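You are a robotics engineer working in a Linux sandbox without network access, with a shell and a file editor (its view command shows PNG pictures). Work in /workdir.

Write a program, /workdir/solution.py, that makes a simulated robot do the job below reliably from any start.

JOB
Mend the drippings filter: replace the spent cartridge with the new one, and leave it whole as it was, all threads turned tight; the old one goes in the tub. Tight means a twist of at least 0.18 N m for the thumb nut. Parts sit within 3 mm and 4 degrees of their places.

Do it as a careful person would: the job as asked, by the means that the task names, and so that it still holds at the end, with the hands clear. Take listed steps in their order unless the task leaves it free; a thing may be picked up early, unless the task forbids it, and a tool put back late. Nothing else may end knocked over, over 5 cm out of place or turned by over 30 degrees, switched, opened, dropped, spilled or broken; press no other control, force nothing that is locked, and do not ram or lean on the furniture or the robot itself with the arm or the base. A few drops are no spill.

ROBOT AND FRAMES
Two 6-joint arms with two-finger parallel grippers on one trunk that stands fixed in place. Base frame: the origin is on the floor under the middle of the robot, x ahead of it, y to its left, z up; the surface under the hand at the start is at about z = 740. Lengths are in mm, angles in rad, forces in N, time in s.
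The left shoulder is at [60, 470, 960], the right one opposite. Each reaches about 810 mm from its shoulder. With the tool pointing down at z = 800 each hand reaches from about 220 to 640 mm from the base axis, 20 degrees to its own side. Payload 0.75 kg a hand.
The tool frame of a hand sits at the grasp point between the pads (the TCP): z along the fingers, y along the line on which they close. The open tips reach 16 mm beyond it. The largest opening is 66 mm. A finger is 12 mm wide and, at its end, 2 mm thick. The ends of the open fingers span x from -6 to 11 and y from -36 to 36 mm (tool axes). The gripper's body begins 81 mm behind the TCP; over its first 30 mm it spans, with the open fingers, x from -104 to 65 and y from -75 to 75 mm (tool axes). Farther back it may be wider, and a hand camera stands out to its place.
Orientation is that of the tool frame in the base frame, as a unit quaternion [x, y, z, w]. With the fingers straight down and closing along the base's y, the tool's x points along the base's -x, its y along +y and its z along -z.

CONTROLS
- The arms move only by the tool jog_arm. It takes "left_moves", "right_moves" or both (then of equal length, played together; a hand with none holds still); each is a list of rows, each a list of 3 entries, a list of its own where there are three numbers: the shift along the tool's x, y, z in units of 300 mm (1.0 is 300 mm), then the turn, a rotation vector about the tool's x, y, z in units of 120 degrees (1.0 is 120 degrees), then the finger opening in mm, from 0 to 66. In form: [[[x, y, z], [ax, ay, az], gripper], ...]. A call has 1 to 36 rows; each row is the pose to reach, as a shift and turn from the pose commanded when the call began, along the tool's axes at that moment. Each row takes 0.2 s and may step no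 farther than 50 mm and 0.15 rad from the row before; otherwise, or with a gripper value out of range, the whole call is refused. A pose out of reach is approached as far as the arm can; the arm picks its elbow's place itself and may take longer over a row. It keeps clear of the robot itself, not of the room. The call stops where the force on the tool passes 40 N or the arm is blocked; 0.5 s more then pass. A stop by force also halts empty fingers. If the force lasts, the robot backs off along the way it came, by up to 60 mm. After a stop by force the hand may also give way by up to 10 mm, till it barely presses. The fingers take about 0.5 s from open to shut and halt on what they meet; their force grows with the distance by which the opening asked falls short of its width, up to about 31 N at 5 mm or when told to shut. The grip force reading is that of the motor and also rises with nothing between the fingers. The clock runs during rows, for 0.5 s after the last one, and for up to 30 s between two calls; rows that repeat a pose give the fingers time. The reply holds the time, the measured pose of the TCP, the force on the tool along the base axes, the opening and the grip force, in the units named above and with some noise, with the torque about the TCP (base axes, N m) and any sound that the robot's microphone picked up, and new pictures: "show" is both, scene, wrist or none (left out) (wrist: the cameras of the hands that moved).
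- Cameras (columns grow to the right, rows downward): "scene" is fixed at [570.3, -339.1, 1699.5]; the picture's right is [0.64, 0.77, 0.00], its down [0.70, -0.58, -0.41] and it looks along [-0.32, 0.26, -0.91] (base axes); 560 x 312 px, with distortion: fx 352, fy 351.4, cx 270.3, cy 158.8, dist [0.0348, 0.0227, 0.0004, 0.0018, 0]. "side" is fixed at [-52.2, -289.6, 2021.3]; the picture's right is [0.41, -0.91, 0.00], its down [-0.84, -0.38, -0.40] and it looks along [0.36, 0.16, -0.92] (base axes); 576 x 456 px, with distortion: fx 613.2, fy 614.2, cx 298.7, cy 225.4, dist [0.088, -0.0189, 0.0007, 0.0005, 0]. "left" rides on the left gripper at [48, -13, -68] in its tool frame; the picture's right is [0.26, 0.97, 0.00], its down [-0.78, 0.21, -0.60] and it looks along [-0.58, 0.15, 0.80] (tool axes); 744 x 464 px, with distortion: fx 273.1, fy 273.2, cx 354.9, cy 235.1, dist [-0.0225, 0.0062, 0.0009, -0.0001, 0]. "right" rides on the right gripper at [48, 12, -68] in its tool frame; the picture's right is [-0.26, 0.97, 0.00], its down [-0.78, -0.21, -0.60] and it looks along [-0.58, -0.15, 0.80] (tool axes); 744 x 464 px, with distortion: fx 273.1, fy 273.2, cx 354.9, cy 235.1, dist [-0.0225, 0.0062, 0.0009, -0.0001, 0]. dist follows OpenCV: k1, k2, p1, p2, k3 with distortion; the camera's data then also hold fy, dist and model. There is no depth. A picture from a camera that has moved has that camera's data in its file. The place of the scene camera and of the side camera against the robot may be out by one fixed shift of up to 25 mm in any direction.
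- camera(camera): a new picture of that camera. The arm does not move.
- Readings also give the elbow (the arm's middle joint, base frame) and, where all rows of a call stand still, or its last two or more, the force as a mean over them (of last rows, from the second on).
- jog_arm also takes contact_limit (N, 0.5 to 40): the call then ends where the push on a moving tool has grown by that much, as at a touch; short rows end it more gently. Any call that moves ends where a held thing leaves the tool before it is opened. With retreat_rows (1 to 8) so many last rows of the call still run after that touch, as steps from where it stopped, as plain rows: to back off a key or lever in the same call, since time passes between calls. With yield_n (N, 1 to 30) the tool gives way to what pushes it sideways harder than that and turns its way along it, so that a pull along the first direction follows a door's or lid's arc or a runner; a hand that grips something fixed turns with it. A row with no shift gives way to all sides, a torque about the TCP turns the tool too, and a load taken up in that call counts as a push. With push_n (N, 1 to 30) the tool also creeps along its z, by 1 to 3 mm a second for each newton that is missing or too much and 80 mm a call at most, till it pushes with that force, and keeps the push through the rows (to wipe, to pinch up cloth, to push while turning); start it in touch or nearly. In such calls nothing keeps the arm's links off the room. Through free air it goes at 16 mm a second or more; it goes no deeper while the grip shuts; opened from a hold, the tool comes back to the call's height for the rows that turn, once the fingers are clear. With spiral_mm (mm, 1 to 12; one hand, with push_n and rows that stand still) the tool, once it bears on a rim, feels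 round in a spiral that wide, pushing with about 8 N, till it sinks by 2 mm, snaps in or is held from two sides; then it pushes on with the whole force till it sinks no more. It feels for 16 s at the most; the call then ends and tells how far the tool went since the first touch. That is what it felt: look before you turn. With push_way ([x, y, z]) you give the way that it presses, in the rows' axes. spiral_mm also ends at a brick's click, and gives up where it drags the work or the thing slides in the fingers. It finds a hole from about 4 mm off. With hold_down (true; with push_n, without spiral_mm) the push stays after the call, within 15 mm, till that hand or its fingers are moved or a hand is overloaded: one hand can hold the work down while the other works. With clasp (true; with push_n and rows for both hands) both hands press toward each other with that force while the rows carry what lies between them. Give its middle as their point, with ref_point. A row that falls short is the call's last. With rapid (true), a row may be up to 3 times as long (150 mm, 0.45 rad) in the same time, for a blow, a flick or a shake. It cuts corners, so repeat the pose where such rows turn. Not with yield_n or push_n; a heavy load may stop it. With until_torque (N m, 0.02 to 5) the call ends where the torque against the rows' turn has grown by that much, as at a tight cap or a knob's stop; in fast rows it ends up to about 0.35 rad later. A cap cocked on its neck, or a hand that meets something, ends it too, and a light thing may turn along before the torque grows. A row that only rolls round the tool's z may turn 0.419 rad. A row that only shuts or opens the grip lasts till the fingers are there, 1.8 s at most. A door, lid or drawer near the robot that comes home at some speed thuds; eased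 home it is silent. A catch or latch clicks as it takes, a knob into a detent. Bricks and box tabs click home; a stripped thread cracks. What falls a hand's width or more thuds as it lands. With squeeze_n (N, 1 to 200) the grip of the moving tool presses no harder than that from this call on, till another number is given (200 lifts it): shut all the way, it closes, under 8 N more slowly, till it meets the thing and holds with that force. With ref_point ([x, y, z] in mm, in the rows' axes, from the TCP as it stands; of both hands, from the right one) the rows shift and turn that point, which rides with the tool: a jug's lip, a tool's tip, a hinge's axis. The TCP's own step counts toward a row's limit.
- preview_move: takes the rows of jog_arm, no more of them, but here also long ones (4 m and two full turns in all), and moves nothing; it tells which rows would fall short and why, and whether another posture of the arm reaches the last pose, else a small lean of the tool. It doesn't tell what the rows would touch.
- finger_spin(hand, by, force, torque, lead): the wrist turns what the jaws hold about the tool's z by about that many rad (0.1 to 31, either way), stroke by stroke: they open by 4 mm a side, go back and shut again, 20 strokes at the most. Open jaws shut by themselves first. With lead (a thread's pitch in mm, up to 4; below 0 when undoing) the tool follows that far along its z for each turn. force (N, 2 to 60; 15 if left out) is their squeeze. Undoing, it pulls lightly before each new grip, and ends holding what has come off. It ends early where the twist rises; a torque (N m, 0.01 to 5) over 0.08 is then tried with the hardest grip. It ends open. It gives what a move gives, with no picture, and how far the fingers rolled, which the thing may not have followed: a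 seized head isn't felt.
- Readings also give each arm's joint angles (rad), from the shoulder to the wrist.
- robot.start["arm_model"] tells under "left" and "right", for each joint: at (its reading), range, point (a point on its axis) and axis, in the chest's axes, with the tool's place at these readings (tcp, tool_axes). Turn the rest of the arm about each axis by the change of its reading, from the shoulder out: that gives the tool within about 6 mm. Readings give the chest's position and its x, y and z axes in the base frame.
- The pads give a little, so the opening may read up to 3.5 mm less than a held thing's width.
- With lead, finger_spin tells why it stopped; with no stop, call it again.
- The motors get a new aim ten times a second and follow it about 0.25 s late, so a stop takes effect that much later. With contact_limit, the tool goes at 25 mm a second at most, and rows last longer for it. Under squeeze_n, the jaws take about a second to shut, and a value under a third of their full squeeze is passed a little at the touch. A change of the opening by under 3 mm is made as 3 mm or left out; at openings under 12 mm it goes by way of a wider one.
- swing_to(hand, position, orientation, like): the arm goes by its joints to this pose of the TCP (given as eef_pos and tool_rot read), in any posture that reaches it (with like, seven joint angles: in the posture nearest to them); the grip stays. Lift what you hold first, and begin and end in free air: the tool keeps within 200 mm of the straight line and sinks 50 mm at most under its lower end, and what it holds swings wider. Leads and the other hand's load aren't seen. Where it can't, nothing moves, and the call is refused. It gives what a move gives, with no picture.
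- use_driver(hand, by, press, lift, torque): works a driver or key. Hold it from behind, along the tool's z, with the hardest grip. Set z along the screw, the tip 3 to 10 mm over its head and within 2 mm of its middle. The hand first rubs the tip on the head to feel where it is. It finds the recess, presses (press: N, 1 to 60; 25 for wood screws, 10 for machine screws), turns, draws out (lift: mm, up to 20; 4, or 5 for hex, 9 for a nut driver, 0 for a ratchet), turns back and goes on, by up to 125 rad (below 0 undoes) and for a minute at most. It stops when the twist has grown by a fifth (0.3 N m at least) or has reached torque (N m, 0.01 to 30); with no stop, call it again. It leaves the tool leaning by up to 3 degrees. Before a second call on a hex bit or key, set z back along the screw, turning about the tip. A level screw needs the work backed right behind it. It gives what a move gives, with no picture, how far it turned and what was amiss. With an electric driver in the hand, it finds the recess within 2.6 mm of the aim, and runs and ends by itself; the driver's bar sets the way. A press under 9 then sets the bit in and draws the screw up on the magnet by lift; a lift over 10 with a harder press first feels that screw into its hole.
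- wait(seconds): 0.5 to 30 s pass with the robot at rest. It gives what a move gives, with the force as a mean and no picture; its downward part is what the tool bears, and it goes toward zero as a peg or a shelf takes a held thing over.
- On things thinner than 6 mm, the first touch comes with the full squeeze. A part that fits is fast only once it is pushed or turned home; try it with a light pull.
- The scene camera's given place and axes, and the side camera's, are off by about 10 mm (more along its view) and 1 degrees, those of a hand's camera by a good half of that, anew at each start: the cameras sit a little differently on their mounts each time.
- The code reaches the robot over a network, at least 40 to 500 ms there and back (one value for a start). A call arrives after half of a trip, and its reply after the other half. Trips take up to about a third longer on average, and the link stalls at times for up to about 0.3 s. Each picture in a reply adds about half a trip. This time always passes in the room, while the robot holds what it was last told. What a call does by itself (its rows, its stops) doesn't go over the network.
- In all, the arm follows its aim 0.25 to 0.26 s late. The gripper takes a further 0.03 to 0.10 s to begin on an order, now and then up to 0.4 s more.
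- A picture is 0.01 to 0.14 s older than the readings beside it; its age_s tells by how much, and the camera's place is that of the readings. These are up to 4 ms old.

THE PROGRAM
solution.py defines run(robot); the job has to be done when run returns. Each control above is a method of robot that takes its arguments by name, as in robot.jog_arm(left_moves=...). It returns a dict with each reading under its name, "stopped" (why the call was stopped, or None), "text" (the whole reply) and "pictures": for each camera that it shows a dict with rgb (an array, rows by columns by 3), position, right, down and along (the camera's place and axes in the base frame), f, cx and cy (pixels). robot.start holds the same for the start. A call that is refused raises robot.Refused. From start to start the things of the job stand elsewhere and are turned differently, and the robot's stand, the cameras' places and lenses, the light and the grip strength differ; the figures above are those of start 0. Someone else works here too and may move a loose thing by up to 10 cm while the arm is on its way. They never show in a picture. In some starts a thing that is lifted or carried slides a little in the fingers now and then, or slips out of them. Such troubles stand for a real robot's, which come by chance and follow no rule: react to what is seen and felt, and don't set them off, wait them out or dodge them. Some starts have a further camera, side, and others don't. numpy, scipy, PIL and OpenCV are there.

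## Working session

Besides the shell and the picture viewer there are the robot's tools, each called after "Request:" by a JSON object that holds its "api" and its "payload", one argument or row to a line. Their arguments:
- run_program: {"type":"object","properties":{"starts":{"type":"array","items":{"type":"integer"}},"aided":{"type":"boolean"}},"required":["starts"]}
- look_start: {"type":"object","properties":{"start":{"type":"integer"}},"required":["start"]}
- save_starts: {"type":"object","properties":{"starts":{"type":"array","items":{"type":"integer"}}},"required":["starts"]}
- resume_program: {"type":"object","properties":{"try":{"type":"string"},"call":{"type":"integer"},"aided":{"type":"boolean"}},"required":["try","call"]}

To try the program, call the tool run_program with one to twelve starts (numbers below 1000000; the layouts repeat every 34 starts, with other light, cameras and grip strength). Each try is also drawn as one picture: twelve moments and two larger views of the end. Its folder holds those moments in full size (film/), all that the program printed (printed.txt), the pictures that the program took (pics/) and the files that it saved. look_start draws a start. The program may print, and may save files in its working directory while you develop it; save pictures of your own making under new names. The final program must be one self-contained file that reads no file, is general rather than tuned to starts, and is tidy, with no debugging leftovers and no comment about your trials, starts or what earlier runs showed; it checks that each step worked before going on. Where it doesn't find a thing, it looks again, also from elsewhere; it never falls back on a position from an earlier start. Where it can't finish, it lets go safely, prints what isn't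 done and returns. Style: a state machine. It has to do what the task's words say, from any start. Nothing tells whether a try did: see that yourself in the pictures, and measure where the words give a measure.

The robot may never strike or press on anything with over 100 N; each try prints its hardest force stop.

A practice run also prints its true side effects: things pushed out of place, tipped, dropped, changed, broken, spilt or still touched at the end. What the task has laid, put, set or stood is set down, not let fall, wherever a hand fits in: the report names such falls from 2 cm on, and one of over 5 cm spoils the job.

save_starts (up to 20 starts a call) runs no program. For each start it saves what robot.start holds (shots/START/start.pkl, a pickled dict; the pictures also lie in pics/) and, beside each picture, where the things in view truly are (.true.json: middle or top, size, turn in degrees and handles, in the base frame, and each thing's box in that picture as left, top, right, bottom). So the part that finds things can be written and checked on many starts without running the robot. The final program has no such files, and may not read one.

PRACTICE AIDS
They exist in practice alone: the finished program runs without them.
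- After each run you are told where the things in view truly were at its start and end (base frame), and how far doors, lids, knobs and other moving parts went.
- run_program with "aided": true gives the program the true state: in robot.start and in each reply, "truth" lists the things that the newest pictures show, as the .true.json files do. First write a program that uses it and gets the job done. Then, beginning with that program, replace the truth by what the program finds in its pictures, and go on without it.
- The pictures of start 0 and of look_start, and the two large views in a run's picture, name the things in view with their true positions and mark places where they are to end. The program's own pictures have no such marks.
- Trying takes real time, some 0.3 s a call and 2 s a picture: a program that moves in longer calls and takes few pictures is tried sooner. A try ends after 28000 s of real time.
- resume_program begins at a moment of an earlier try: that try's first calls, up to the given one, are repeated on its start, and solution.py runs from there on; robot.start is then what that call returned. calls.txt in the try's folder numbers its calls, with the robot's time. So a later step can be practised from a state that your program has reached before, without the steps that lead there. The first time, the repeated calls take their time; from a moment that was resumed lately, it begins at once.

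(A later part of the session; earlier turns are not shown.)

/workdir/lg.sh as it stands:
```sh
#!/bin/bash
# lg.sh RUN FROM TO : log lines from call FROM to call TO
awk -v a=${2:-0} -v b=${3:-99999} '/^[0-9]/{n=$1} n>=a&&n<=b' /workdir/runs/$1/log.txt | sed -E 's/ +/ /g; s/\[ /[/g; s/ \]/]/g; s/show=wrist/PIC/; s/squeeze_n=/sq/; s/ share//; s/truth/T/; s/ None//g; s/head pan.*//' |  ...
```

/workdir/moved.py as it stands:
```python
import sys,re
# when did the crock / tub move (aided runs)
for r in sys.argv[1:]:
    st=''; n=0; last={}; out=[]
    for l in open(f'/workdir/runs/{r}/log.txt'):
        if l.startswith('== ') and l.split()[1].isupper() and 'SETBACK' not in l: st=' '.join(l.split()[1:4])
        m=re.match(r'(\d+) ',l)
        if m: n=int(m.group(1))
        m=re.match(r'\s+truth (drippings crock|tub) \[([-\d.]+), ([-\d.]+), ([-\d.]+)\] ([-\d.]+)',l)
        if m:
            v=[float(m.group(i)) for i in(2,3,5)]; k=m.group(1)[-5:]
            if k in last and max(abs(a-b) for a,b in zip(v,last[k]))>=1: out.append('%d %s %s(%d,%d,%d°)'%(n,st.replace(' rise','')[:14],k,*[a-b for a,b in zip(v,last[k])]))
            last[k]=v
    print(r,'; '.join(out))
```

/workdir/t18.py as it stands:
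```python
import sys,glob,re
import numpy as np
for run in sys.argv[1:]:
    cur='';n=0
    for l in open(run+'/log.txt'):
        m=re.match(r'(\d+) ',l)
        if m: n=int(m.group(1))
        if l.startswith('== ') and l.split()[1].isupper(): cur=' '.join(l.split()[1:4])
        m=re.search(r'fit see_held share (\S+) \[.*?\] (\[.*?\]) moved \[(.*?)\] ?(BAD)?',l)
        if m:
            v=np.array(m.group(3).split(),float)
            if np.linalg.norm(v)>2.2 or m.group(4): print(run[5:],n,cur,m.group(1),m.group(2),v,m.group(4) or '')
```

```bash
cd /workdir; ./lg.sh 031_start19 268 335 150 | grep -E "^==|T thumb|T strainer|BAD" | head -40; python3 moved.py 031_start11 031_start21 031_start22 031_start14; python3 tight.py runs/031_* | cut -c1-200; python3 t18.py runs/031_*
```

```text
== RELEASE clamp disc rise 6.2
== CHOOSE rise 6.2
== APPROACH thumb nut right 0 w27 yaw 22 58 FILTER [329. -35. 880.] rise 6.2
 fit see 0.08/101 [485.7 -101.7 736.3] [0. 0.] moved [-4.1 -15.6 -4.2] BAD
== SETBACK the thumb nut isn't where it was
== CHOOSE rise 6.2
== SEARCH thumb nut rise 6.2
 T thumb nut [427.0, -96.0, 747.0] 30.0 0
 fit scan 0.17/55 [519.8 -269.1 740.9] [-0. -0.] moved [-0.2 2.9 0.] BAD
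 fit scan 0.25/55 [442.6 -241.4 741.] [0.1 -0.1] moved [-1.4 6.6 0.2] BAD
 fit scan 0.00/0 [324. -448. 740.8] [0. 0.] moved [0. 0. 0.] BAD
 fit scan 0.30/56 [544.1 -277.6 741.2] [-0. 0.] moved [0.1 -1.6 0.4] BAD
 fit scan 0.00/0 [324. -428. 740.8] [0. 0.] moved [0. 0. 0.] BAD
 fit scan 0.23/56 [424.8 -359.9 740.9] [-0. 0.] moved [0.8 0.1 0.1] BAD
== CHOOSE rise 6.2
== SETBACK the thumb nut is out of reach
== APPROACH strainer basket right 0 w13 yaw 25 25 TABLE [312. -216. 741.] rise 6.2
== GRASP strainer basket rise 6.2
 T strainer basket [310.0, -215.0, 778.0] -140.0 0
== SET_DOWN strainer basket rise 6.2
 T strainer basket [309.0, -216.0, 777.0] -140.0 0
== RELEASE strainer basket rise 6.2
 T strainer basket [308.0, -216.0, 754.0] -140.0 0
== CHOOSE rise 6.2
== SETBACK the thumb nut is out of reach
== APPROACH strainer basket right 0 w13 yaw 25 25 TABLE [312. -216. 741.] rise 6.2
== GRASP strainer basket rise 6.2
 T strainer basket [309.0, -216.0, 779.0] -141.0 0
== SET_DOWN strainer basket rise 6.2
 T strainer basket [307.0, -218.0, 777.0] -140.0 1
== RELEASE strainer basket rise 6.2
 T strainer basket [308.0, -217.0, 754.0] -141.0 0
== CHOOSE rise 6.2
== SETBACK the thumb nut is out of reach
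== APPROACH strainer basket right 0 w13 yaw 25 25 TABLE [312. -216. 741.] rise 6.2
== GRASP strainer basket rise 6.2
 T strainer basket [309.0, -218.0, 778.0] -141.0 0
== SET_DOWN strainer basket rise 6.2
 T strainer basket [308.0, -217.0, 777.0] -141.0 1
== RELEASE strainer basket rise 6.2
031_start11 115 UNSCREW thumb  crock(-1,0,0°); 146 UNSCREW thumb  crock(0,1,0°); 224 RELEASE spent  tub(3,3,0°); 365 TIGHTEN thumb  crock(0,0,-1°); 374 TIGHTEN thumb  crock(-6,0,-6°)
031_start21 123 UNSCREW thumb  crock(0,1,0°); 155 UNSCREW thumb  crock(0,-1,0°); 171 UNSCREW thumb  crock(0,1,0°); 246 RELEASE spent  tub(3,-7,2°); 291 RELEASE clamp  crock(0,-1,0°); 323 TIGHTEN thumb  crock(-1,1,0°); 399 TIGHTEN thumb  crock(0,0,-1°)
031_start22 230 RELEASE spent  tub(-6,-6,2°)
031_start14 248 RELEASE spent  tub(1,0,0°); 355 TIGHTEN thumb  crock(-1,0,0°)
031_start11 grip 33 Fz 12 (-163|347,31,-90) (-161|347,31,-91) STOP (70|341,31,-97) 6 12 16 9 22 33 36 (46|341,31,-97) (46|341,31,-97)
031_start13 grip 32 Fz 15 (-147|333,49,-34) (-124|333,49,-34) STOP (86|333,49,-34) 15 12 17 10 26 14 22 27 26 32 39 (45|333,49,-34) (45|333,49,-34)
031_start14 grip 33 Fz 17 (-136|321,68,-145) (-131|320,68,-145) STOP (110|320,68,-145) 15 15 15 24 23 22 26 25 28 35 (77|320,68,-145) (77|320,68,-145)
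031_start15 grip 32 Fz 15 (-121|359,52,-127) (-113|359,52,-127) STOP (104|359,52,-127) 8 18 18 25 25 27 30 32 37 (69|359,53,-127) (68|359,53,-127)
031_start17 grip 30 Fz 15 (-135|297,26,-27) (-124|297,26,-27) STOP (111|297,26,-27) 7 12 7 19 19 18 15 25 19 20 33 30 34 (59|297,26,-27) (59|297,26,-27)
031_start18 NOSTOP (178|372,114,-30) (-122|372,114,-30) (-60|372,114,-30) (-2|372,114,-30) (59|371,114,-30) (120|371,114,-30) (-180|371,114,-30) 13 8 5 7 10 11 11 10 7 14 11 11 16 9 11 16 15 9 18 23 7
031_start21 grip 30 Fz 20 (175|445,57,-54) (177|445,57,-54) STOP (41|445,57,-54) 9 12 5 16 28 26 29 27 30 (13|445,57,-55) (13|445,57,-55)
031_start22 grip 33 Fz 11 (-133|448,128,-100) (-129|448,128,-100) STOP (99|448,128,-100) 14 11 25 26 29 31 31 37 (75|448,128,-100) (75|448,128,-100)
031_start24 NOSTOP (166|301,-71,-93) (-130|301,-71,-93) (-69|301,-71,-93) (-8|301,-71,-93) (53|301,-71,-93) (114|301,-71,-93) (174|301,-72,-93) 2 9 10 12 4 6 10 8 14 12 11 9 11 16 16 7 6 7 15 11 27 19
031_start11 40 GRASP filter lid 0.82/176 [-0.1 -0.1] [-0.1 -0.3  2.8] 
031_start11 42 SET_DOWN filter lid 0.81/174 [-0.3 -0.3] [-0.  -0.1  2.2] 
031_start11 57 GRASP strainer basket 0.72/325 [ 0.1 -0.3] [-0.1 -0.1  2.6] 
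031_start11 59 SET_DOWN strainer basket 0.79/326 [ 0.3 -0. ] [ 0.  -0.   2.5] 
031_start11 75 GRASP hopper sleeve 0.76/303 [-0.3 -1.4] [0.5 1.5 1.6] 
031_start11 77 SET_DOWN hopper sleeve 0.71/298 [ 0.3 -0.3] [-0.   0.3  2.5] 
031_start11 174 GRASP thumb nut 0.75/84 [ 0.5 -0.9] [ 0.  -0.3  2.4] 
031_start11 176 SET_DOWN thumb nut 0.71/84 [0.3 0.1] [-0.4 -0.   2.9] 
031_start11 193 GRASP clamp disc 0.69/231 [ 0.3 -0.8] [ 0.2 -0.2  2.7] 
031_start11 214 GRASP spent cartridge 0.70/228 [1.2 0.4] [0.7 0.  2.2] 
031_start11 216 SET_DOWN spent cartridge 0.73/229 [-0.4  0.2] [ 0.1 -0.1  2.4] 
031_start11 233 GRASP new cartridge 0.65/224 [1.5 0.2] [-2.  -0.1  3.7] 
031_start11 235 MOUNT new cartridge 0.71/224 [0.5 0.4] [0.2 0.1 2.5] 
031_start11 241 MOUNT new cartridge 0.71/225 [0.8 0.3] [ 0.1 -0.1  2.7] 
031_start11 261 GRASP clamp disc 0.68/230 [-0.2  0.5] [ 0.2 -0.2  2.3] 
031_start11 263 MOUNT clamp disc 0.63/230 [0.9 0.7] [-0.   0.   2.8] 
031_start11 267 MOUNT clamp disc 0.59/230 [0.6 0.1] [-0.1  0.   2.6] 
031_start11 290 GRASP thumb nut 0.62/84 [1.2 0.4] [-0.3 -0.2  2.7] 
031_start11 292 MOUNT thumb nut 0.78/82 [0.4 0.2] [0.1 0.  2.6] 
031_start11 295 MOUNT thumb nut 0.74/82 [0.6 0.1] [ 0.1 -0.   2.4] 
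031_start11 406 MOUNT hopper sleeve 0.77/299 [ 0.2 -0.8] [0.1 0.  2.3] 
031_start11 412 MOUNT hopper sleeve 0.67/299 [ 0.8 -1.2] [0.1 0.1 2.6] 
031_start11 430 GRASP strainer basket 0.77/323 [ 0.1 -0.3] [0.4 0.3 2.9] 
031_start11 432 MOUNT strainer basket 0.73/324 [ 0.2 -0.5] [ 0.  -0.   2.5] 
031_start11 436 MOUNT strainer basket 0.73/326 [ 0.4 -1. ] [ 0.  -0.   2.5] 
031_start11 454 GRASP filter lid 0.80/174 [ 0.4 -0.6] [0.4 0.2 2.7] 
031_start11 456 MOUNT filter lid 0.82/178 [ 0.  -0.4] [0.  0.  2.4] 
031_start11 458 MOUNT filter lid 0.83/180 [ 0.  -0.2] [ 0.  -0.   2.5] 
031_start13 41 GRASP filter lid 0.82/172 [ 0.3 -0.6] [-0.1 -0.4  2.2] 
031_start13 43 SET_DOWN filter lid 0.82/172 [-0.2 -0.2] [-0.  -0.   2.3] 
031_start13 59 GRASP strainer basket 0.74/311 [ 0.1 -0.4] [0.7 0.1 2.7] 
031_start13 77 GRASP hopper sleeve 0.81/357 [ 0.1 -1.9] [1.4 1.7 1.6] 
031_start13 79 SET_DOWN hopper sleeve 0.74/358 [ 0.4 -0.2] [-0.1  0.3  2.5] 
031_start13 178 GRASP thumb nut 0.76/76 [ 1.1 -0.8] [0.1 0.  2.8] 
031_start13 180 SET_DOWN thumb nut 0.83/78 [ 0.5 -0.2] [-0.1  0.   2.5] 
031_start13 195 GRASP clamp disc 0.64/213 [-0.1 -0.6] [ 0.7 -0.   2.9] 
031_start13 197 SET_DOWN clamp disc 0.74/212 [-0.5 -0. ] [-0.   0.1  2.4] 
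031_start13 215 GRASP spent cartridge 0.76/237 [0.4 0.6] [0.3 0.  2.5] 
031_start13 217 SET_DOWN spent cartridge 0.77/238 [0.1 0.1] [ 0.  -0.2  2.3] 
031_start13 232 GRASP new cartridge 0.69/248 [0.7 0.3] [-0.5 -1.   3.4] 
031_start13 234 MOUNT new cartridge 0.66/248 [ 0.2 -0.1] [0.1 0.  2.5] 
031_start13 238 MOUNT new cartridge 0.66/248 [-0.2 -0.2] [-0.  -0.1  2.5] 
031_start13 259 GRASP clamp disc 0.72/211 [ 0.3 -0.4] [ 1.3 -0.2  2.7] 
031_start13 261 MOUNT clamp disc 0.64/211 [ 0.3 -0.6] [-0.1  0.   2.8] 
031_start13 263 MOUNT clamp disc 0.64/212 [ 0.7 -0.9] [0.  0.  2.6] 
031_start13 282 GRASP thumb nut 0.72/77 [1.3 1.2] [-0.6  0.2  3.2] 
031_start13 284 MOUNT thumb nut 0.78/79 [0.9 0.1] [-0.2  0.2  2.8] 
031_start13 288 MOUNT thumb nut 0.76/79 [ 1. -1.] [-0.1 -0.1  2.5] 
031_start13 399 GRASP hopper sleeve 0.73/361 [ 0.3 -1. ] [0.  2.6 1.3] 
031_start13 407 MOUNT hopper sleeve 0.69/379 [ 0.6 -0.8] [0.1 0.1 2.5] 
031_start13 412 MOUNT hopper sleeve 0.73/376 [ 0.4 -0.7] [-0.   0.   2.5] 
031_start13 417 MOUNT hopper sleeve 0.72/379 [ 0.4 -0.7] [ 0.  -0.1  2.5] 
031_start13 440 GRASP strainer basket 0.83/312 [ 0.3 -0.2] [ 0.6 -0.   2.2] 
031_start13 442 MOUNT strainer basket 0.76/312 [ 0.1 -0.1] [ 0.  -0.   2.4] 
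031_start13 445 MOUNT strainer basket 0.76/311 [ 0.1 -0.3] [-0.   0.   2.5] 
031_start13 466 GRASP filter lid 0.80/171 [-0.2 -0.4] [0.8 0.1 2.3] 
031_start13 468 MOUNT filter lid 0.83/173 [ 0.1 -0.1] [0.  0.  2.7] 
031_start13 472 MOUNT filter lid 0.82/174 [ 0.  -0.2] [-0.  -0.   2.5] 
031_start14 40 GRASP filter lid 0.77/145 [ 0.3 -0.6] [0.2 0.4 2.5] 
031_start14 42 SET_DOWN filter lid 0.80/144 [-0.3 -0.1] [-0.1  0.   2.3] 
031_start14 58 GRASP strainer basket 0.71/295 [ 0.2 -0.5] [-0.  -0.1  2.7] 
031_start14 60 SET_DOWN strainer basket 0.78/297 [0.3 0.2] [-0.  -0.   2.5] 
031_start14 76 GRASP hopper sleeve 0.73/244 [-1.  -0.9] [1.5 0.3 1.9] 
031_start14 182 GRASP thumb nut 0.73/83 [ 0.8 -1. ] [ 0.6 -0.4  2.7] 
031_start14 184 SET_DOWN thumb nut 0.77/84 [0.4 0.1] [-0.2 -0.1  2.6] 
031_start14 199 GRASP clamp disc 0.65/238 [-0.1  0.1] [ 0.  -0.7  2.7] 
031_start14 201 SET_DOWN clamp disc 0.60/236 [-0.1 -0.1] [-0.1 -0.   2.5] 
031_start14 239 GRASP spent cartridge 0.77/228 [0.6 0.7] [0.2 0.4 3.1] 
031_start14 241 SET_DOWN spent cartridge 0.77/230 [0.1 0.3] [ 0.1 -0.1  2.4] 
031_start14 257 GRASP new cartridge 0.72/238 [0.5 0.4] [ 0.  -1.2  3.2] 
031_start14 259 MOUNT new cartridge 0.71/238 [0.5 0.1] [-0.   0.   2.4] 
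031_start14 265 MOUNT new cartridge 0.71/237 [0.1 0. ] [ 0.  -0.   2.5] 
031_start14 287 GRASP clamp disc 0.69/240 [-0.2 -0.6] [0.  0.3 2.4] 
031_start14 289 MOUNT clamp disc 0.64/239 [0.6 0.3] [ 0.1 -0.   2.5] 
031_start14 291 MOUNT clamp disc 0.67/240 [ 1.1 -0.1] [0.  0.  2.5] 
031_start14 309 GRASP thumb nut 0.74/84 [1.2 0.2] [1.4 1.9 3.8] 
031_start14 311 MOUNT thumb nut 0.72/84 [0.7 0.1] [0.  0.3 2.7] 
031_start14 315 MOUNT thumb nut 0.67/83 [0.5 0.1] [0.  0.  2.6] 
031_start14 419 GRASP hopper sleeve 0.70/242 [ 0.4 -0.8] [0.8 0.6 2.1] 
031_start14 421 MOUNT hopper sleeve 0.71/243 [ 0.1 -0.3] [ 0.2 -0.1  2.3] 
031_start14 426 MOUNT hopper sleeve 0.58/240 [ 0.8 -0.4] [0.  0.3 2.5] 
031_start14 431 MOUNT hopper sleeve 0.58/240 [0.3 0. ] [-0.   0.   2.5] 
031_start14 436 MOUNT hopper sleeve 0.55/240 [ 1.  -0.3] [ 0.  -0.   2.5] 
031_start14 453 GRASP strainer basket 0.79/295 [ 0.2 -0.3] [ 0.1 -0.1  2.6] 
031_start14 455 MOUNT strainer basket 0.73/297 [0.1 0.2] [ 0.  -0.   2.4] 
031_start14 461 MOUNT strainer basket 0.72/297 [0.3 0.4] [0.  0.  2.5] 
031_start14 481 GRASP filter lid 0.80/143 [-0.8 -0.2] [ 0.  -0.3  2.3] 
031_start14 483 MOUNT filter lid 0.79/145 [ 0.1 -0.1] [ 0.1 -0.   2.6] 
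031_start14 489 MOUNT filter lid 0.77/145 [ 0.1 -0.3] [0.  0.  2.5] 
031_start15 40 GRASP filter lid 0.77/156 [0.1 0.2] [-0.1 -0.6  3. ] 
031_start15 42 SET_DOWN filter lid 0.79/152 [-0.3 -0.5] [-0.1 -0.   2.3] 
031_start15 57 GRASP strainer basket 0.69/310 [ 0.4 -0.1] [0.5 0.1 2.6] 
031_start15 59 SET_DOWN strainer basket 0.79/309 [0.1 0. ] [-0.  -0.   2.5] 
031_start15 75 GRASP hopper sleeve 0.86/214 [ 0.3 -1. ] [0.4 1.5 1.9] 
031_start15 77 SET_DOWN hopper sleeve 0.77/211 [ 0.3 -0.3] [-0.1  0.3  2.5] 
031_start15 183 GRASP thumb nut 0.69/90 [ 1.2 -0.9] [ 0.4 -0.6  2.9] 
031_start15 185 SET_DOWN thumb nut 0.58/91 [ 0.7 -0. ] [-0.4 -0.   2.8] 
031_start15 202 GRASP clamp disc 0.70/255 [-0.2 -0.1] [0.5 0.1 2.4] 
031_start15 204 SET_DOWN clamp disc 0.67/253 [0.  0.1] [-0.  -0.   2.4] 
031_start15 222 GRASP spent cartridge 0.71/204 [0.5 0.4] [0.5 0.3 2.3] 
031_start15 224 SET_DOWN spent cartridge 0.76/203 [0.1 0.4] [-0.1  0.1  2.3] 
031_start15 241 GRASP new cartridge 0.66/201 [0.7 0.4] [-1.3 -0.4  3.5] 
031_start15 243 MOUNT new cartridge 0.62/201 [ 0.2 -0.6] [0.2 0.3 2.3] 
031_start15 245 MOUNT new cartridge 0.66/202 [0.8 0.8] [-0.1 -0.2  2.7] 
031_start15 247 MOUNT new cartridge 0.67/201 [0.8 0.5] [0.2 0.1 2.4] 
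031_start15 252 MOUNT new cartridge 0.66/202 [0.9 0.6] [ 0.  -0.1  2.6] 
031_start15 272 GRASP clamp disc 0.63/252 [-0.2  0.6] [ 0.3 -0.4  2.3] 
031_start15 274 MOUNT clamp disc 0.66/253 [-0.1  0.7] [ 0.2 -0.   2.4] 
031_start15 280 MOUNT clamp disc 0.66/253 [1.3 0.6] [-0.   0.   2.5] 
031_start15 298 GRASP thumb nut 0.56/90 [1.3 0.7] [-0.6  0.1  3.3] 
031_start15 300 MOUNT thumb nut 0.73/90 [ 0.8 -0.1] [ 0.2 -0.2  2.2] 
031_start15 305 MOUNT thumb nut 0.71/90 [ 0.4 -0. ] [0.  0.1 2.5] 
031_start15 416 MOUNT hopper sleeve 0.87/216 [ 0.2 -0.3] [0.1 0.1 2.2] 
031_start15 422 MOUNT hopper sleeve 0.73/216 [ 0.5 -0.8] [0.  0.1 2.6] 
031_start15 449 MOUNT strainer basket 0.66/326 [-0.   0.1] [-0.   0.  -2.6] 
031_start15 455 MOUNT strainer basket 0.68/324 [ 0. -0.] [ 0.  -0.   2.5] 
031_start15 459 MOUNT strainer basket 0.68/326 [-0.1  0.1] [-0.   0.   2.5] 
031_start15 478 GRASP filter lid 0.77/152 [-0.3 -0.3] [ 0.  -0.1  2.4] 
031_start15 486 MOUNT filter lid 0.79/156 [-0.1 -0. ] [-0.  -0.   2.5] 
031_start17 43 GRASP filter lid 0.80/148 [ 0.4 -0.3] [ 0.1 -0.1  2.4] 
031_start17 45 SET_DOWN filter lid 0.80/146 [-0.3 -0.4] [-0.1 -0.   2.3] 
031_start17 63 GRASP strainer basket 0.77/303 [0.2 0.2] [ 0.9 -1.7  3.4] 
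031_start17 65 SET_DOWN strainer basket 0.80/304 [ 0.1 -0. ] [ 0.  -0.   2.5] 
031_start17 83 GRASP hopper sleeve 0.80/224 [ 0.3 -1.3] [1.7 0.6 1.8] 
031_start17 85 SET_DOWN hopper sleeve 0.71/224 [ 0.5 -0.2] [-0.1  0.3  2.4] 
031_start17 186 GRASP thumb nut 0.69/87 [ 0.5 -1.6] [ 0.1 -0.   2.9] 
031_start17 188 SET_DOWN thumb nut 0.60/87 [ 0.5 -0. ] [-0.3 -0.   2.9] 
031_start17 204 GRASP clamp disc 0.65/252 [ 0.1 -0.4] [ 0.2 -0.4  2.5] 
031_start17 206 SET_DOWN clamp disc 0.68/252 [-0.8  0.1] [-0.   0.1  2.3] 
031_start17 225 GRASP spent cartridge 0.66/237 [-0.2 -0.6] [-0.   0.3  2.8] 
031_start17 227 SET_DOWN spent cartridge 0.61/240 [ 0.4 -0.2] [-0.2 -0.1  2.7] 
031_start17 246 GRASP new cartridge 0.54/222 [0.5 0.5] [ 0.  -0.9  3.6] 
031_start17 248 MOUNT new cartridge 0.61/222 [ 0.2 -0.4] [0.3 0.3 2.4] 
031_start17 254 MOUNT new cartridge 0.58/222 [0.5 0.1] [-0.1 -0.   2.5] 
031_start17 257 MOUNT new cartridge 0.58/222 [ 0.6 -0. ] [-0.  -0.1  2.6] 
031_start17 280 GRASP clamp disc 0.67/255 [ 0.9 -0.2] [-1.3 -0.   2.7] 
031_start17 282 MOUNT clamp disc 0.63/255 [-0.4 -0.3] [ 0.  -0.1  2.6] 
031_start17 285 MOUNT clamp disc 0.61/255 [ 0.2 -0.5] [ 0.  -0.   2.5] 
031_start17 300 GRASP thumb nut 0.68/87 [ 1.5 -0.4] [-0.4  0.9  3.5] 
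031_start17 302 MOUNT thumb nut 0.74/88 [ 1.1 -0.1] [-0.1  0.1  2.7] 
031_start17 304 MOUNT thumb nut 0.69/88 [ 0.9 -0.7] [0.1 0.  2.5] 
031_start17 306 MOUNT thumb nut 0.71/88 [ 1.  -0.5] [ 0.  -0.   2.5] 
031_start17 423 GRASP hopper sleeve 0.68/223 [ 0.8 -0.8] [1.2 0.4 2.4] 
031_start17 425 MOUNT hopper sleeve 0.76/220 [ 0.2 -0.3] [ 0.2 -0.   2.3] 
031_start17 431 MOUNT hopper sleeve 0.68/221 [ 1.1 -0.8] [-0.   0.3  2.5] 
031_start17 435 MOUNT hopper sleeve 0.66/220 [ 0.6 -0. ] [0.  0.  2.5] 
031_start17 455 GRASP strainer basket 0.79/304 [ 0.7 -0.3] [-0.3 -0.5  3. ] 
031_start17 457 MOUNT strainer basket 0.76/305 [0.1 0.2] [-0.   0.   2.5] 
031_start17 460 MOUNT strainer basket 0.76/305 [ 0.3 -0.3] [ 0.  -0.   2.5] 
031_start17 481 GRASP filter lid 0.81/143 [-0.8  0.5] [-0.  -0.9  3. ] 
031_start17 483 MOUNT filter lid 0.82/148 [ 0.4 -0.1] [ 0.1 -0.1  2.7] 
031_start17 488 MOUNT filter lid 0.80/147 [ 0.3 -0.3] [ 0.1 -0.   2.5] 
031_start18 40 GRASP filter lid 0.76/147 [ 0.1 -0.4] [-0.1  0.   2.6] 
031_start18 42 SET_DOWN filter lid 0.78/145 [-0.5 -0.2] [-0.1 -0.   2.4] 
031_start18 58 GRASP strainer basket 0.60/296 [ 0.6 -0.6] [0.2 0.1 2.7] 
031_start18 60 SET_DOWN strainer basket 0.72/297 [0.5 0.1] [-0.  -0.   2.5] 
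031_start18 78 SET_DOWN hopper sleeve 0.74/234 [ 0.6 -0.1] [-0.2  0.3  2.5] 
031_start18 181 GRASP thumb nut 0.61/84 [ 1.1 -1. ] [-0.1  0.4  2.9] 
031_start18 183 SET_DOWN thumb nut 0.64/83 [0.3 0.3] [-0.  -0.   2.3] 
031_start18 198 GRASP clamp disc 0.59/230 [-0.3 -0.2] [ 0.2 -0.3  2.2] 
031_start18 200 SET_DOWN clamp disc 0.49/232 [-0.3  0.3] [-0.1 -0.   2.5] 
031_start18 218 GRASP spent cartridge 0.67/225 [0.7 0.6] [0.8 0.9 2.4] 
031_start18 220 SET_DOWN spent cartridge 0.73/227 [ 0.  -0.2] [-0.3  0.2  2.5] 
031_start18 238 GRASP new cartridge 0.63/213 [ 0.9 -1. ] [-0.6  0.2  4.6] 
031_start18 240 MOUNT new cartridge 0.65/213 [0.1 0.7] [ 0.2 -0.   2.4] 
031_start18 243 MOUNT new cartridge 0.62/211 [-0.6 -1.2] [-0.   0.   2.5] 
031_start18 245 MOUNT new cartridge 0.63/211 [0.1 0.5] [-0.  -0.1  2.5] 
031_start18 266 MOUNT clamp disc 0.61/227 [-0.1  0.4] [0.2 0.  2.4] 
031_start18 271 MOUNT clamp disc 0.59/227 [ 1.  -0.4] [ 0.  -0.   2.5] 
031_start18 274 MOUNT clamp disc 0.58/225 [ 0.7 -0.3] [ 0.1 -0.   2.4] 
031_start18 290 GRASP thumb nut 0.62/83 [ 1.7 -0.1] [0.7 2.8 3.5] 
031_start18 292 MOUNT thumb nut 0.70/81 [ 0.4 -0.1] [-0.1  0.   2.7] 
031_start18 294 MOUNT thumb nut 0.67/81 [ 0.5 -0.8] [0.  0.  2.6] 
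031_start18 410 GRASP hopper sleeve 0.70/261 [ 0.1 -0.7] [1.2 0.7 1.8] 
031_start18 412 MOUNT hopper sleeve 0.82/233 [ 0.1 -0.7] [ 0.2 -0.2  2.3] 
031_start18 418 MOUNT hopper sleeve 0.56/262 [ 0.1 -1. ] [-0.1  0.1  2.4] 
031_start18 423 MOUNT hopper sleeve 0.57/260 [ 0.3 -0.7] [ 0.  -0.1  2.5] 
031_start18 426 MOUNT hopper sleeve 0.59/258 [ 0.6 -0.6] [ 0.1 -0.   2.6] 
031_start18 445 GRASP strainer basket 0.73/295 [0.5 0.2] [-0.1 -0.1  2.5] 
031_start18 447 MOUNT strainer basket 0.63/297 [0.1 0.4] [ 0.1 -0.   2.5] 
031_start18 453 MOUNT strainer basket 0.65/297 [ 0.4 -0.1] [0.  0.  2.5] 
031_start18 473 GRASP filter lid 0.78/148 [-0.7 -0.2] [0.2 0.  2.3] 
031_start18 475 MOUNT filter lid 0.77/151 [ 0.2 -0.3] [ 0.1 -0.1  2.6] 
031_start18 478 MOUNT filter lid 0.77/150 [ 0.  -0.1] [-0.   0.   2.5] 
031_start19 40 GRASP filter lid 0.72/144 [-0.2  0. ] [ 0.7 -0.2  2.6] 
031_start19 42 SET_DOWN filter lid 0.71/146 [0.2 0.2] [0.1 0.1 2.4] 
031_start19 57 GRASP strainer basket 0.81/161 [0.2 0.1] [ 0.7 -0.4  2.4] 
031_start19 59 SET_DOWN strainer basket 0.71/162 [-0.3 -0. ] [ 0.  -0.   2.6] 
031_start19 77 GRASP hopper sleeve 0.92/148 [0.2 0.9] [ 0.4 -0.7  2.3] 
031_start19 178 GRASP thumb nut 0.59/109 [1.2 1.2] [ 0.3 -0.4  3.1] 
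031_start19 180 SET_DOWN thumb nut 0.61/109 [0.4 0.5] [-0.  -0.   2.5] 
031_start19 198 GRASP clamp disc 0.65/288 [-0.2 -0.1] [-0.1  0.1  2.9] 
031_start19 200 SET_DOWN clamp disc 0.63/288 [-4.1 -3.8] [-0.2 -0.2  2.6] 
031_start19 217 GRASP spent cartridge 0.73/263 [-0.1  0.1] [0.4 0.4 2.8] 
031_start19 219 SET_DOWN spent cartridge 0.68/263 [0.6 0.2] [-0.   0.   2.6] 
031_start19 239 MOUNT new cartridge 0.59/262 [0.3 0.6] [-0.7 -0.5  3.1] 
031_start19 241 MOUNT new cartridge 0.61/261 [0.3 0.3] [ 0.  -0.1  2.5] 
031_start19 261 GRASP clamp disc 0.60/289 [-0.5 -0.2] [0.3 1.6 3.6] 
031_start19 263 MOUNT clamp disc 0.68/289 [-0.1  0.2] [0.  0.1 2.5] 
031_start19 265 MOUNT clamp disc 0.68/289 [-0.1  0.4] [0.  0.  2.5] 
031_start19 289 GRASP strainer basket 0.72/163 [-0.  -0.1] [-0.   0.6  2.9] 
031_start19 291 SET_DOWN strainer basket 0.73/163 [-0.1 -0.2] [ 0.  -0.   2.5] 
031_start19 308 GRASP strainer basket 0.72/171 [-0.4  0. ] [0.5 0.7 3. ] 
031_start19 310 SET_DOWN strainer basket 0.73/172 [0.3 0.5] [0.  0.  2.5] 
031_start19 325 GRASP strainer basket 0.73/158 [-0.5  0.2] [ 0.2 -0.1  2.6] 
031_start19 327 SET_DOWN strainer basket 0.71/159 [0.3 0.2] [ 0.  -0.   2.5] 
031_start19 343 GRASP strainer basket 0.74/167 [-0.3 -0.1] [ 0.3 -0.3  2.6] 
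031_start19 345 SET_DOWN strainer basket 0.74/167 [-0.1 -0.2] [ 0.  -0.   2.5] 
031_start19 360 GRASP strainer basket 0.72/163 [-0.4 -0. ] [0.4 0.7 2.8] 
031_start19 362 SET_DOWN strainer basket 0.73/162 [0.  0.1] [0.  0.  2.5] 
031_start21 40 GRASP filter lid 0.70/151 [-0.5 -0.1] [ 0.6 -0.   2.6] 
031_start21 42 SET_DOWN filter lid 0.67/151 [0.1 0.1] [-0.1  0.   2.4] 
031_start21 59 GRASP strainer basket 0.66/314 [ 0.2 -0.6] [ 0.5 -0.5  2.9] 
031_start21 61 SET_DOWN strainer basket 0.59/311 [-0.  -0.3] [-0.  -0.1  2.4] 
031_start21 79 SET_DOWN hopper sleeve 0.62/269 [ 0.2 -0.4] [0.1 0.3 2.4] 
031_start21 195 GRASP thumb nut 0.69/91 [ 1.5 -0.9] [ 0.  -0.1  3.3] 
031_start21 197 SET_DOWN thumb nut 0.71/90 [ 0.7 -0.3] [-0.4  0.1  2.8] 
031_start21 215 GRASP clamp disc 0.63/246 [-0.2 -0.1] [0.6 0.4 2.9] 
031_start21 217 SET_DOWN clamp disc 0.56/244 [ 0.3 -0. ] [-0.  -0.1  2.5] 
031_start21 236 GRASP spent cartridge 0.80/203 [0.9 0.7] [1.2 1.3 2.5] 
031_start21 238 SET_DOWN spent cartridge 0.73/203 [0.1 0.3] [ 0.  -0.1  2.5] 
031_start21 255 GRASP new cartridge 0.69/208 [0.6 0.1] [-2.2 -0.1  3.8] 
031_start21 257 MOUNT new cartridge 0.73/208 [0.9 0.1] [-0.1  0.3  2.3] 
031_start21 260 MOUNT new cartridge 0.72/207 [1.  0.1] [ 0.1 -0.   2.5] 
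031_start21 282 MOUNT clamp disc 0.59/248 [1.  0.4] [0.2 0.  2.5] 
031_start21 284 MOUNT clamp disc 0.54/248 [1.3 0.1] [-0.1  0.1  2.6] 
031_start21 299 GRASP thumb nut 0.68/88 [ 1.3 -0.6] [0.8 0.4 3.3] 
031_start21 301 MOUNT thumb nut 0.74/88 [ 0.9 -0.7] [-0.   0.3  2.9] 
031_start21 304 MOUNT thumb nut 0.72/88 [ 0.8 -0.7] [0.  0.1 2.6] 
031_start21 416 MOUNT hopper sleeve 0.75/270 [ 0.3 -0.3] [0.  0.2 2.4] 
031_start21 422 MOUNT hopper sleeve 0.62/267 [ 0.6 -0. ] [-0.1  0.3  2.5] 
031_start21 427 MOUNT hopper sleeve 0.66/268 [ 0.7 -0.3] [ 0.  -0.1  2.5] 
031_start21 432 MOUNT hopper sleeve 0.66/270 [0.4 0.1] [0.  0.  2.4] 
031_start21 449 GRASP strainer basket 0.63/312 [ 0.4 -0.8] [ 0.5 -0.1  2.7] 
031_start21 451 MOUNT strainer basket 0.65/312 [ 0.2 -0.7] [ 0.1 -0.   2.6] 
031_start21 456 MOUNT strainer basket 0.63/310 [-0.1 -0.2] [-0.  -0.   2.5] 
031_start21 476 GRASP filter lid 0.69/155 [-0.5 -0.1] [ 0.2 -0.7  2.8] 
031_start21 478 MOUNT filter lid 0.72/154 [ 0.2 -0.3] [ 0.1 -0.1  2.6] 
031_start21 483 MOUNT filter lid 0.72/152 [-0.1  0.1] [0.  0.  2.5] 
031_start22 41 GRASP filter lid 0.73/160 [ 0.2 -0.6] [-0.   0.2  2.9] 
031_start22 43 SET_DOWN filter lid 0.69/161 [-0.1  0.1] [ 0.  -0.   2.3] 
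031_start22 59 GRASP strainer basket 0.69/333 [ 0.2 -0.4] [0.4 0.  2.6] 
031_start22 61 SET_DOWN strainer basket 0.75/335 [ 0.  -0.2] [ 0.  -0.   2.5] 
031_start22 77 GRASP hopper sleeve 0.82/307 [ 0.2 -1.5] [0.8 2.2 1.2] 
031_start22 79 SET_DOWN hopper sleeve 0.71/307 [ 0.3 -0.4] [-0.1  0.3  2.5] 
031_start22 183 GRASP thumb nut 0.75/83 [ 1.4 -0.9] [-0.2 -0.4  3. ] 
031_start22 185 SET_DOWN thumb nut 0.71/83 [-0.3 -0.1] [ 0.1 -0.1  2.2] 
031_start22 200 GRASP clamp disc 0.62/236 [ 0.  -0.6] [ 0.2 -0.4  2.6] 
031_start22 202 SET_DOWN clamp disc 0.60/234 [0.2 0.1] [ 0.  -0.1  2.3] 
031_start22 220 GRASP spent cartridge 0.77/216 [0.5 0.8] [-0.3 -0.7  3.1] 
031_start22 238 GRASP new cartridge 0.70/213 [0.2 0.3] [1.2 0.7 2.8] 
031_start22 240 MOUNT new cartridge 0.72/212 [0.5 0.7] [ 0.1 -0.   2.4] 
031_start22 242 MOUNT new cartridge 0.76/212 [0.5 0.7] [-0.   0.   2.5] 
031_start22 246 MOUNT new cartridge 0.75/212 [0.5 0.5] [-0.   0.   2.5] 
031_start22 254 MOUNT new cartridge 0.75/212 [0.4 0.8] [0.  0.  2.5] 
031_start22 257 MOUNT new cartridge 0.75/212 [0.4 0.5] [0.  0.  2.5] 
031_start22 277 GRASP clamp disc 0.60/237 [-0.1 -0.5] [-0.2  0.2  2.5] 
031_start22 279 MOUNT clamp disc 0.62/236 [0.  0.2] [-0.  -0.   2.5] 
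031_start22 285 MOUNT clamp disc 0.60/238 [1.  0.1] [0.  0.  2.5] 
031_start22 290 MOUNT clamp disc 0.61/238 [0.9 0.2] [0.  0.  2.5] 
031_start22 308 GRASP thumb nut 0.67/83 [-0.2 -1.2] [ 0.3 -0.2  2.6] 
031_start22 310 MOUNT thumb nut 0.77/83 [ 0.9 -0.1] [-0.1  0.1  2.7] 
031_start22 313 MOUNT thumb nut 0.73/83 [ 1.  -0.6] [-0.1  0.1  2.7] 
031_start22 318 MOUNT thumb nut 0.75/83 [ 0.9 -0.6] [0.  0.  2.5] 
031_start22 440 MOUNT hopper sleeve 0.84/310 [ 0.2 -0.5] [0.1 0.1 2.3] 
031_start22 446 MOUNT hopper sleeve 0.67/311 [ 0.9 -0.3] [0.  0.1 2.5] 
031_start22 451 MOUNT hopper sleeve 0.70/310 [0.3 0.1] [-0.   0.   2.5] 
031_start22 456 MOUNT hopper sleeve 0.68/310 [ 0.3 -0.1] [ 0.  -0.   2.5] 
031_start22 475 GRASP strainer basket 0.73/329 [ 0.2 -0. ] [0.6 0.6 2.5] 
031_start22 477 MOUNT strainer basket 0.72/342 [-0.8  0.3] [ 0.   0.  -2.7] 
031_start22 483 MOUNT strainer basket 0.72/342 [-0.4 -0.1] [-0.  -0.   2.5] 
031_start22 502 GRASP filter lid 0.69/158 [ 0.  -0.3] [-0.4 -0.5  2.6] 
031_start22 504 MOUNT filter lid 0.73/159 [ 0.5 -0.3] [ 0.  -0.   2.5] 
031_start22 510 MOUNT filter lid 0.72/159 [ 0.3 -0.7] [-0.  -0.   2.5] 
031_start24 41 GRASP filter lid 0.77/182 [-0.3  0.3] [ 0.4 -0.3  2.8] 
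031_start24 43 SET_DOWN filter lid 0.75/181 [ 0.3 -0.1] [ 0.  -0.   2.5] 
031_start24 59 GRASP strainer basket 0.73/318 [0.3 0.6] [ 1.3 -0.3  2.7] 
031_start24 61 SET_DOWN strainer basket 0.71/318 [ 0.4 -0. ] [ 0.  -0.   2.5] 
031_start24 77 GRASP hopper sleeve 0.69/349 [-0.3  0.5] [ 2.  -0.5  1.6] 
031_start24 79 SET_DOWN hopper sleeve 0.59/352 [0.7 0.2] [-0.3  0.   2.5] 
031_start24 181 GRASP thumb nut 0.73/88 [0.8 0.8] [-0.1 -0.3  2.7] 
031_start24 183 SET_DOWN thumb nut 0.69/88 [ 0.1 -0.2] [-0.   0.4  2.9] 
031_start24 199 GRASP clamp disc 0.55/238 [-0.3  0.2] [ 0.6 -0.3  2.4] 
031_start24 201 SET_DOWN clamp disc 0.52/237 [-0.5  0.4] [-0.2 -0.1  2.4] 
031_start24 218 GRASP spent cartridge 0.68/223 [ 0.  -0.2] [0.8 0.2 2.4] 
031_start24 220 SET_DOWN spent cartridge 0.65/223 [-0.   0.3] [-0.  -0.   2.6] 
031_start24 239 GRASP new cartridge 0.59/228 [0.7 0. ] [-0.8 -1.1  3.6] 
031_start24 241 MOUNT new cartridge 0.62/228 [0.1 0. ] [0.3 0.3 2.3] 
031_start24 244 MOUNT new cartridge 0.60/228 [0.5 0.3] [0.  0.  2.5] 
031_start24 254 MOUNT new cartridge 0.45/221 [0.6 1.9] [-0.1 -0.4  2.5] 
031_start24 274 GRASP clamp disc 0.50/235 [-0. -0.] [-0.3 -0.6  2.3] 
031_start24 276 MOUNT clamp disc 0.56/237 [0.8 0.5] [ 0.1 -0.   2.5] 
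031_start24 278 MOUNT clamp disc 0.52/236 [0.1 0.8] [-0.   0.1  2.4] 
031_start24 294 GRASP thumb nut 0.67/89 [ 0.4 -1.6] [-0.8 -0.7  3.1] 
031_start24 296 MOUNT thumb nut 0.73/90 [0.4 0.2] [ 0.1 -0.   2.4] 
031_start24 299 MOUNT thumb nut 0.73/90 [0.4 0.5] [-0.  -0.1  2.6] 
031_start24 415 MOUNT hopper sleeve 0.69/344 [0.3 0.3] [0.3 0.3 2.3] 
031_start24 421 MOUNT hopper sleeve 0.53/342 [0.4 0.5] [ 0.1 -0.3  2.5] 
031_start24 426 MOUNT hopper sleeve 0.54/344 [0.4 0.3] [-0.   0.   2.5] 
031_start24 446 GRASP strainer basket 0.67/320 [0.4 0.2] [-0.2  0.2  2.6] 
031_start24 448 MOUNT strainer basket 0.74/320 [ 0.2 -0.1] [0.  0.  2.5] 
031_start24 454 MOUNT strainer basket 0.73/322 [0.1 0.3] [-0.  -0.   2.5] 
031_start24 478 GRASP filter lid 0.74/181 [0.2 0. ] [-0.7 -0.1  2.8] 
031_start24 480 MOUNT filter lid 0.79/183 [-0.   0.2] [-0.   0.   2.5] 
031_start24 486 MOUNT filter lid 0.79/183 [-0.3  0.4] [-0.   0.   2.5] 
```

```bash
cd /workdir; ./lg.sh 031_start14 212 232 150 | grep -v "T \(hopper\|strainer\|filter lid\|red\)"
```

```text
212 r 1 PIC t 348.1 [323. 64.7 904.9] [6.4 14.5] F [-1 -1 4] Tz 0.0 roll -0.04 gap 66.1 
 fit see_filter 0.66/272 [321.2 65.6 828.5] [-0.2 0.] moved [-0. 2.2 0.3] 
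 fit see 0.65/242 [320.8 65.4 834.7] [0.6 0.5] moved [-0.3 -0.2 0.2] 
213 r 3 t 350.4 [321.7 68.7 880.4] [6.2 12.9] F [-8 -17 0] Tz 0.02 roll -0.03 gap 66.1 
214 r 1 PIC t 351.1 [321.4 69.2 880.4] [6.1 13.] F [-8 -17 0] Tz -0.03 roll -0.03 gap 66.1 
 fit see_filter 0.64/289 [321.5 65.7 828.9] [0. 0.2] moved [0.4 0.1 0.4] 
 fit see 0.65/295 [321.3 65.5 835.2] [0.4 0.7] moved [-0.3 -0.2 0.3] 
== GRASP spent cartridge rise 6.2
215 r 3 t 352.8 [323.5 67.5 865.] [6.2 12.9] F [2 2 5] Tz -0.05 roll -0.03 gap 66.1 
216 r 1 t 353.6 [322.8 67.2 862.5] [5.9 12.7] F [-7 -16 0] Tz 0.03 roll -0.05 gap 66.1 
217 r 2 sq200 t 354.8 [323.1 67.2 862.2] [5.8 12.8] F [-3 -6 3] Tz -0.03 roll -0.05 gap 51.0 
218 r 7 t 357.2 [323.6 68.7 929.6] [5.8 12.7] F [-3 -5 -2] Tz -0.01 roll -0.05 gap 0.0 stopped in row 7 (right hand): the held thing left the tool; th
== SETBACK stopped in row 7 (right hand): the held thing left the tool; the commanded pose is now the measured one
== RECOVER spent cartridge rise 6.2
219 r 2 sq200 t 358.2 [323.6 68.7 929.6] [5.8 12.7] F [-2 -4 -2] Tz -0.02 roll -0.05 gap 0.0 
220 r 1 t 358.9 [323.6 68.7 929.6] [5.8 12.7] F [-2 -4 -1] Tz 0.02 roll -0.05 gap 0.0 
221 r 2 sq200 t 360.3 [323.6 68.7 929.6] [5.8 12.7] F [-1 -1 0] Tz -0.01 roll -0.05 gap 66.1 
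222 r 4 t 361.7 [323.5 68.4 965.3] [5.5 12.2] F [-11 -19 -6] Tz -0.06 roll -0.05 gap 66.1 
== CHOOSE rise 6.2
== SEARCH spent cartridge rise 6.2
223 r 3 t 362.9 [324.4 69.9 1017.8] [8.1 17.5] F [5 11 0] Tz 0.02 roll -0.05 gap 66.1 
224 r 24 t 368.6 [239.3 -381.1 1089.9] [-0.1 0.3] F [7 5 3] Tz -0.01 roll 0.16 gap 66.1 
225 l 12 t 371.6 [209.7 153.1 1015.4] [-0.7 0.3] F [-4 10 -4] Tz 0.03 roll 0.57 gap 65.5 
226 l 1 PIC t 372.4 [209.4 152.4 1015.6] [-0.7 0.3] F [-4 10 -5] Tz -0.01 roll 0.57 gap 65.5 
 T spent cartridge [320.0, 68.0, 851.0] -139.0 0
227 l 11 t 375.4 [314.5 206.1 1013.3] [-0.4 0.1] F [-6 6 -1] Tz 0.02 roll -0.62 gap 65.5 
228 l 1 PIC t 376.2 [314.6 206. 1013.4] [-0.4 0.1] F [-6 5 -2] Tz 0.07 roll -0.62 gap 65.5 
 fit scan 0.25/66 [624.3 177.4 740.9] [-0. 0.1] moved [0.3 -2.6 0.1] BAD
 fit scan 0.31/77 [309.2 442. 739.7] [-0. 0.2] moved [-2.8 -2. -1.1] BAD
 fit scan 0.22/73 [484.5 -2.2 740.6] [-0.1 0.] moved [0.5 1.8 -0.2] BAD
 fit scan 0.14/69 [530.3 -29.6 742.] [-0.1 0.] moved [2.3 -1.6 1.3] BAD
 fit scan 0.30/48 [329.5 239.6 741.2] [-0. 0.1] moved [1.5 -0.4 0.4] BAD
 fit scan 0.78/61 [322.5 -113.2 740.5] [0. -0.1] moved [-1.5 -1.2 -0.2] 
 fit scan 0.28/76 [492.4 -2.8 740.6] [-0. 0.1] moved [0.4 1.2 -0.2] BAD
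 fit scan 0.17/74 [517.3 -40.8 741.4] [-0. 0.1] moved [1.3 -0.8 0.6] BAD
 fit scan 0.29/74 [613.5 166.5 741.2] [0. -0.] moved [1.5 -1.5 0.4] BAD
 fit scan 0.27/67 [354. -261.2 741.4] [-0. 0.] moved [-2. -1.2 0.6] BAD
 fit <genexpr> 0.74/87 [322.4 65. 832.7] [0.2 -0.1] moved [0.9 -0.8 -2.2] 
== CHOOSE rise 6.2
== APPROACH spent cartridge right 15 w51 yaw 64 93 TUB [396. -328. 745.] rise 6.2
229 l 13 t 381.4 [242.1 378.8 1090.] [-0.4 0.5] F [8 -4 5] Tz -0.03 roll 0.21 gap 65.5 
230 r 26 t 387.4 [320.2 69.1 905.2] [6.6 13.3] F [2 3 5] Tz -0.02 roll -0.03 gap 66.1 
231 r 1 PIC t 388.2 [320.1 68.9 904.4] [6.5 13.3] F [1 2 5] Tz -0.05 roll -0.03 gap 66.1 
 fit see_filter 0.65/271 [321.4 65.2 828.7] [-0.1 0.] moved [-0.1 -0.5 -0.2] 
 fit see 0.67/237 [320.8 65.5 834.8] [0.5 0.4] moved [-0.6 0.3 0.1] 
232 r 3 t 390.4 [322.2 67.2 877.6] [6.2 12.7] F [0 3 5] Tz -0.02 roll -0.04 gap 66.1 
```

```bash
cd /workdir; cat t18.py | head -20; python3 tight.py runs/031_start18 runs/031_start24 | cut -c130-420; for s in 21 22; do grep -m1 "APPROACH spent" runs/031_start$s/log.txt; done; ./lg.sh 031_start21 238 246 130 | grep -v "T \(hopper\|strainer\|filter lid\|red\|thumb\|clamp\|new\)"
```

```text
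import sys,glob,re
import numpy as np
for run in sys.argv[1:]:
    cur='';n=0
    for l in open(run+'/log.txt'):
        m=re.match(r'(\d+) ',l)
        if m: n=int(m.group(1))
        if l.startswith('== ') and l.split()[1].isupper(): cur=' '.join(l.split()[1:4])
        m=re.search(r'fit see_held share (\S+) \[.*?\] (\[.*?\]) moved \[(.*?)\] ?(BAD)?',l)
        if m:
            v=np.array(m.group(3).split(),float)
            if np.linalg.norm(v)>2.2 or m.group(4): print(run[5:],n,cur,m.group(1),m.group(2),v,m.group(4) or '')
80|371,114,-30) 13 8 5 7 10 11 11 10 7 14 11 11 16 9 11 16 15 9 18 23 7 22 24 35 26 35 (20|371,114,-31) (20|371,114,-31)
4|301,-72,-93) 2 9 10 12 4 6 10 8 14 12 11 9 11 16 16 7 6 7 15 11 27 19 20 20 33 (16|301,-72,-93) (16|301,-72,-93)
== APPROACH spent cartridge right 30 w51 yaw 54 28 TUB [ 644. -156.  745.] rise 6.2
== APPROACH spent cartridge right 40 w51 yaw 57 -33 TUB [ 380. -228.  744.] rise 6.2
238 r 1 PIC t 483.3 [643.5 -156.8 831.5] [25.1 13.6] F [-19 -9 2] Tz 0.0 roll 0.01 gap 51.0 
 T spent cartridge [644.0, -164.0, 820.0] -80.0 1
 fit see_held 0.73/203 [644.2 -156.6 803.4] [0.1 0.3] moved [0. -0.1 2.5] 
239 r 5 t 485.8 [642.3 -156.9 779.] [25.1 13.8] F [6 3 2] Tz 0.03 roll 0.01 gap 51.0 
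240 r 1 t 486.9 [643.2 -156.7 772.8] [25.1 13.7] F [-18 -10 4] Tz 0.01 roll 0.01 gap 51.0 
241 r 1 t 488.0 [645.1 -155.7 772.6] [25.8 14.1] F [7 3 6] Tz 0.03 roll 0.01 gap 51.0 
242 r 3 t 489.6 [646.1 -155.2 772.4] [25.7 14.2] F [-10 -5 9] Tz 0.03 roll 0.01 gap 51.0 
== RELEASE spent cartridge rise 6.2
243 r 1 t 490.7 [646.4 -155.2 772.4] [25.8 14.2] F [2 1 0] Tz 0.02 roll 0.01 gap 51.0 
244 r 2 sq200 t 492.1 [646.2 -154.1 772.6] [25.8 14.4] F [4 2 0] Tz 0.06 roll 0.01 gap 66.0 
245 r 4 t 493.8 [646.1 -154.3 813.7] [25.8 14.3] F [-2 -1 -6] Tz -0.02 roll 0.01 gap 66.0 
246 r 1 PIC t 495.0 [646.7 -154.1 814.7] [25.9 14.4] F [-2 -1 -6] Tz 0.0 roll 0.01 gap 66.0 
 T spent cartridge [649.0, -168.0, 761.0] -78.0 0
 fit see 0.63/239 [648.1 -160.7 744.1] [1.1 0.4] moved [0.9 -6. -0.3] 
== CHOOSE rise 6.2
== APPROACH new cartridge right 30 w51 yaw 20 54 FILTER [443. 61. 835.] rise 6.2
```

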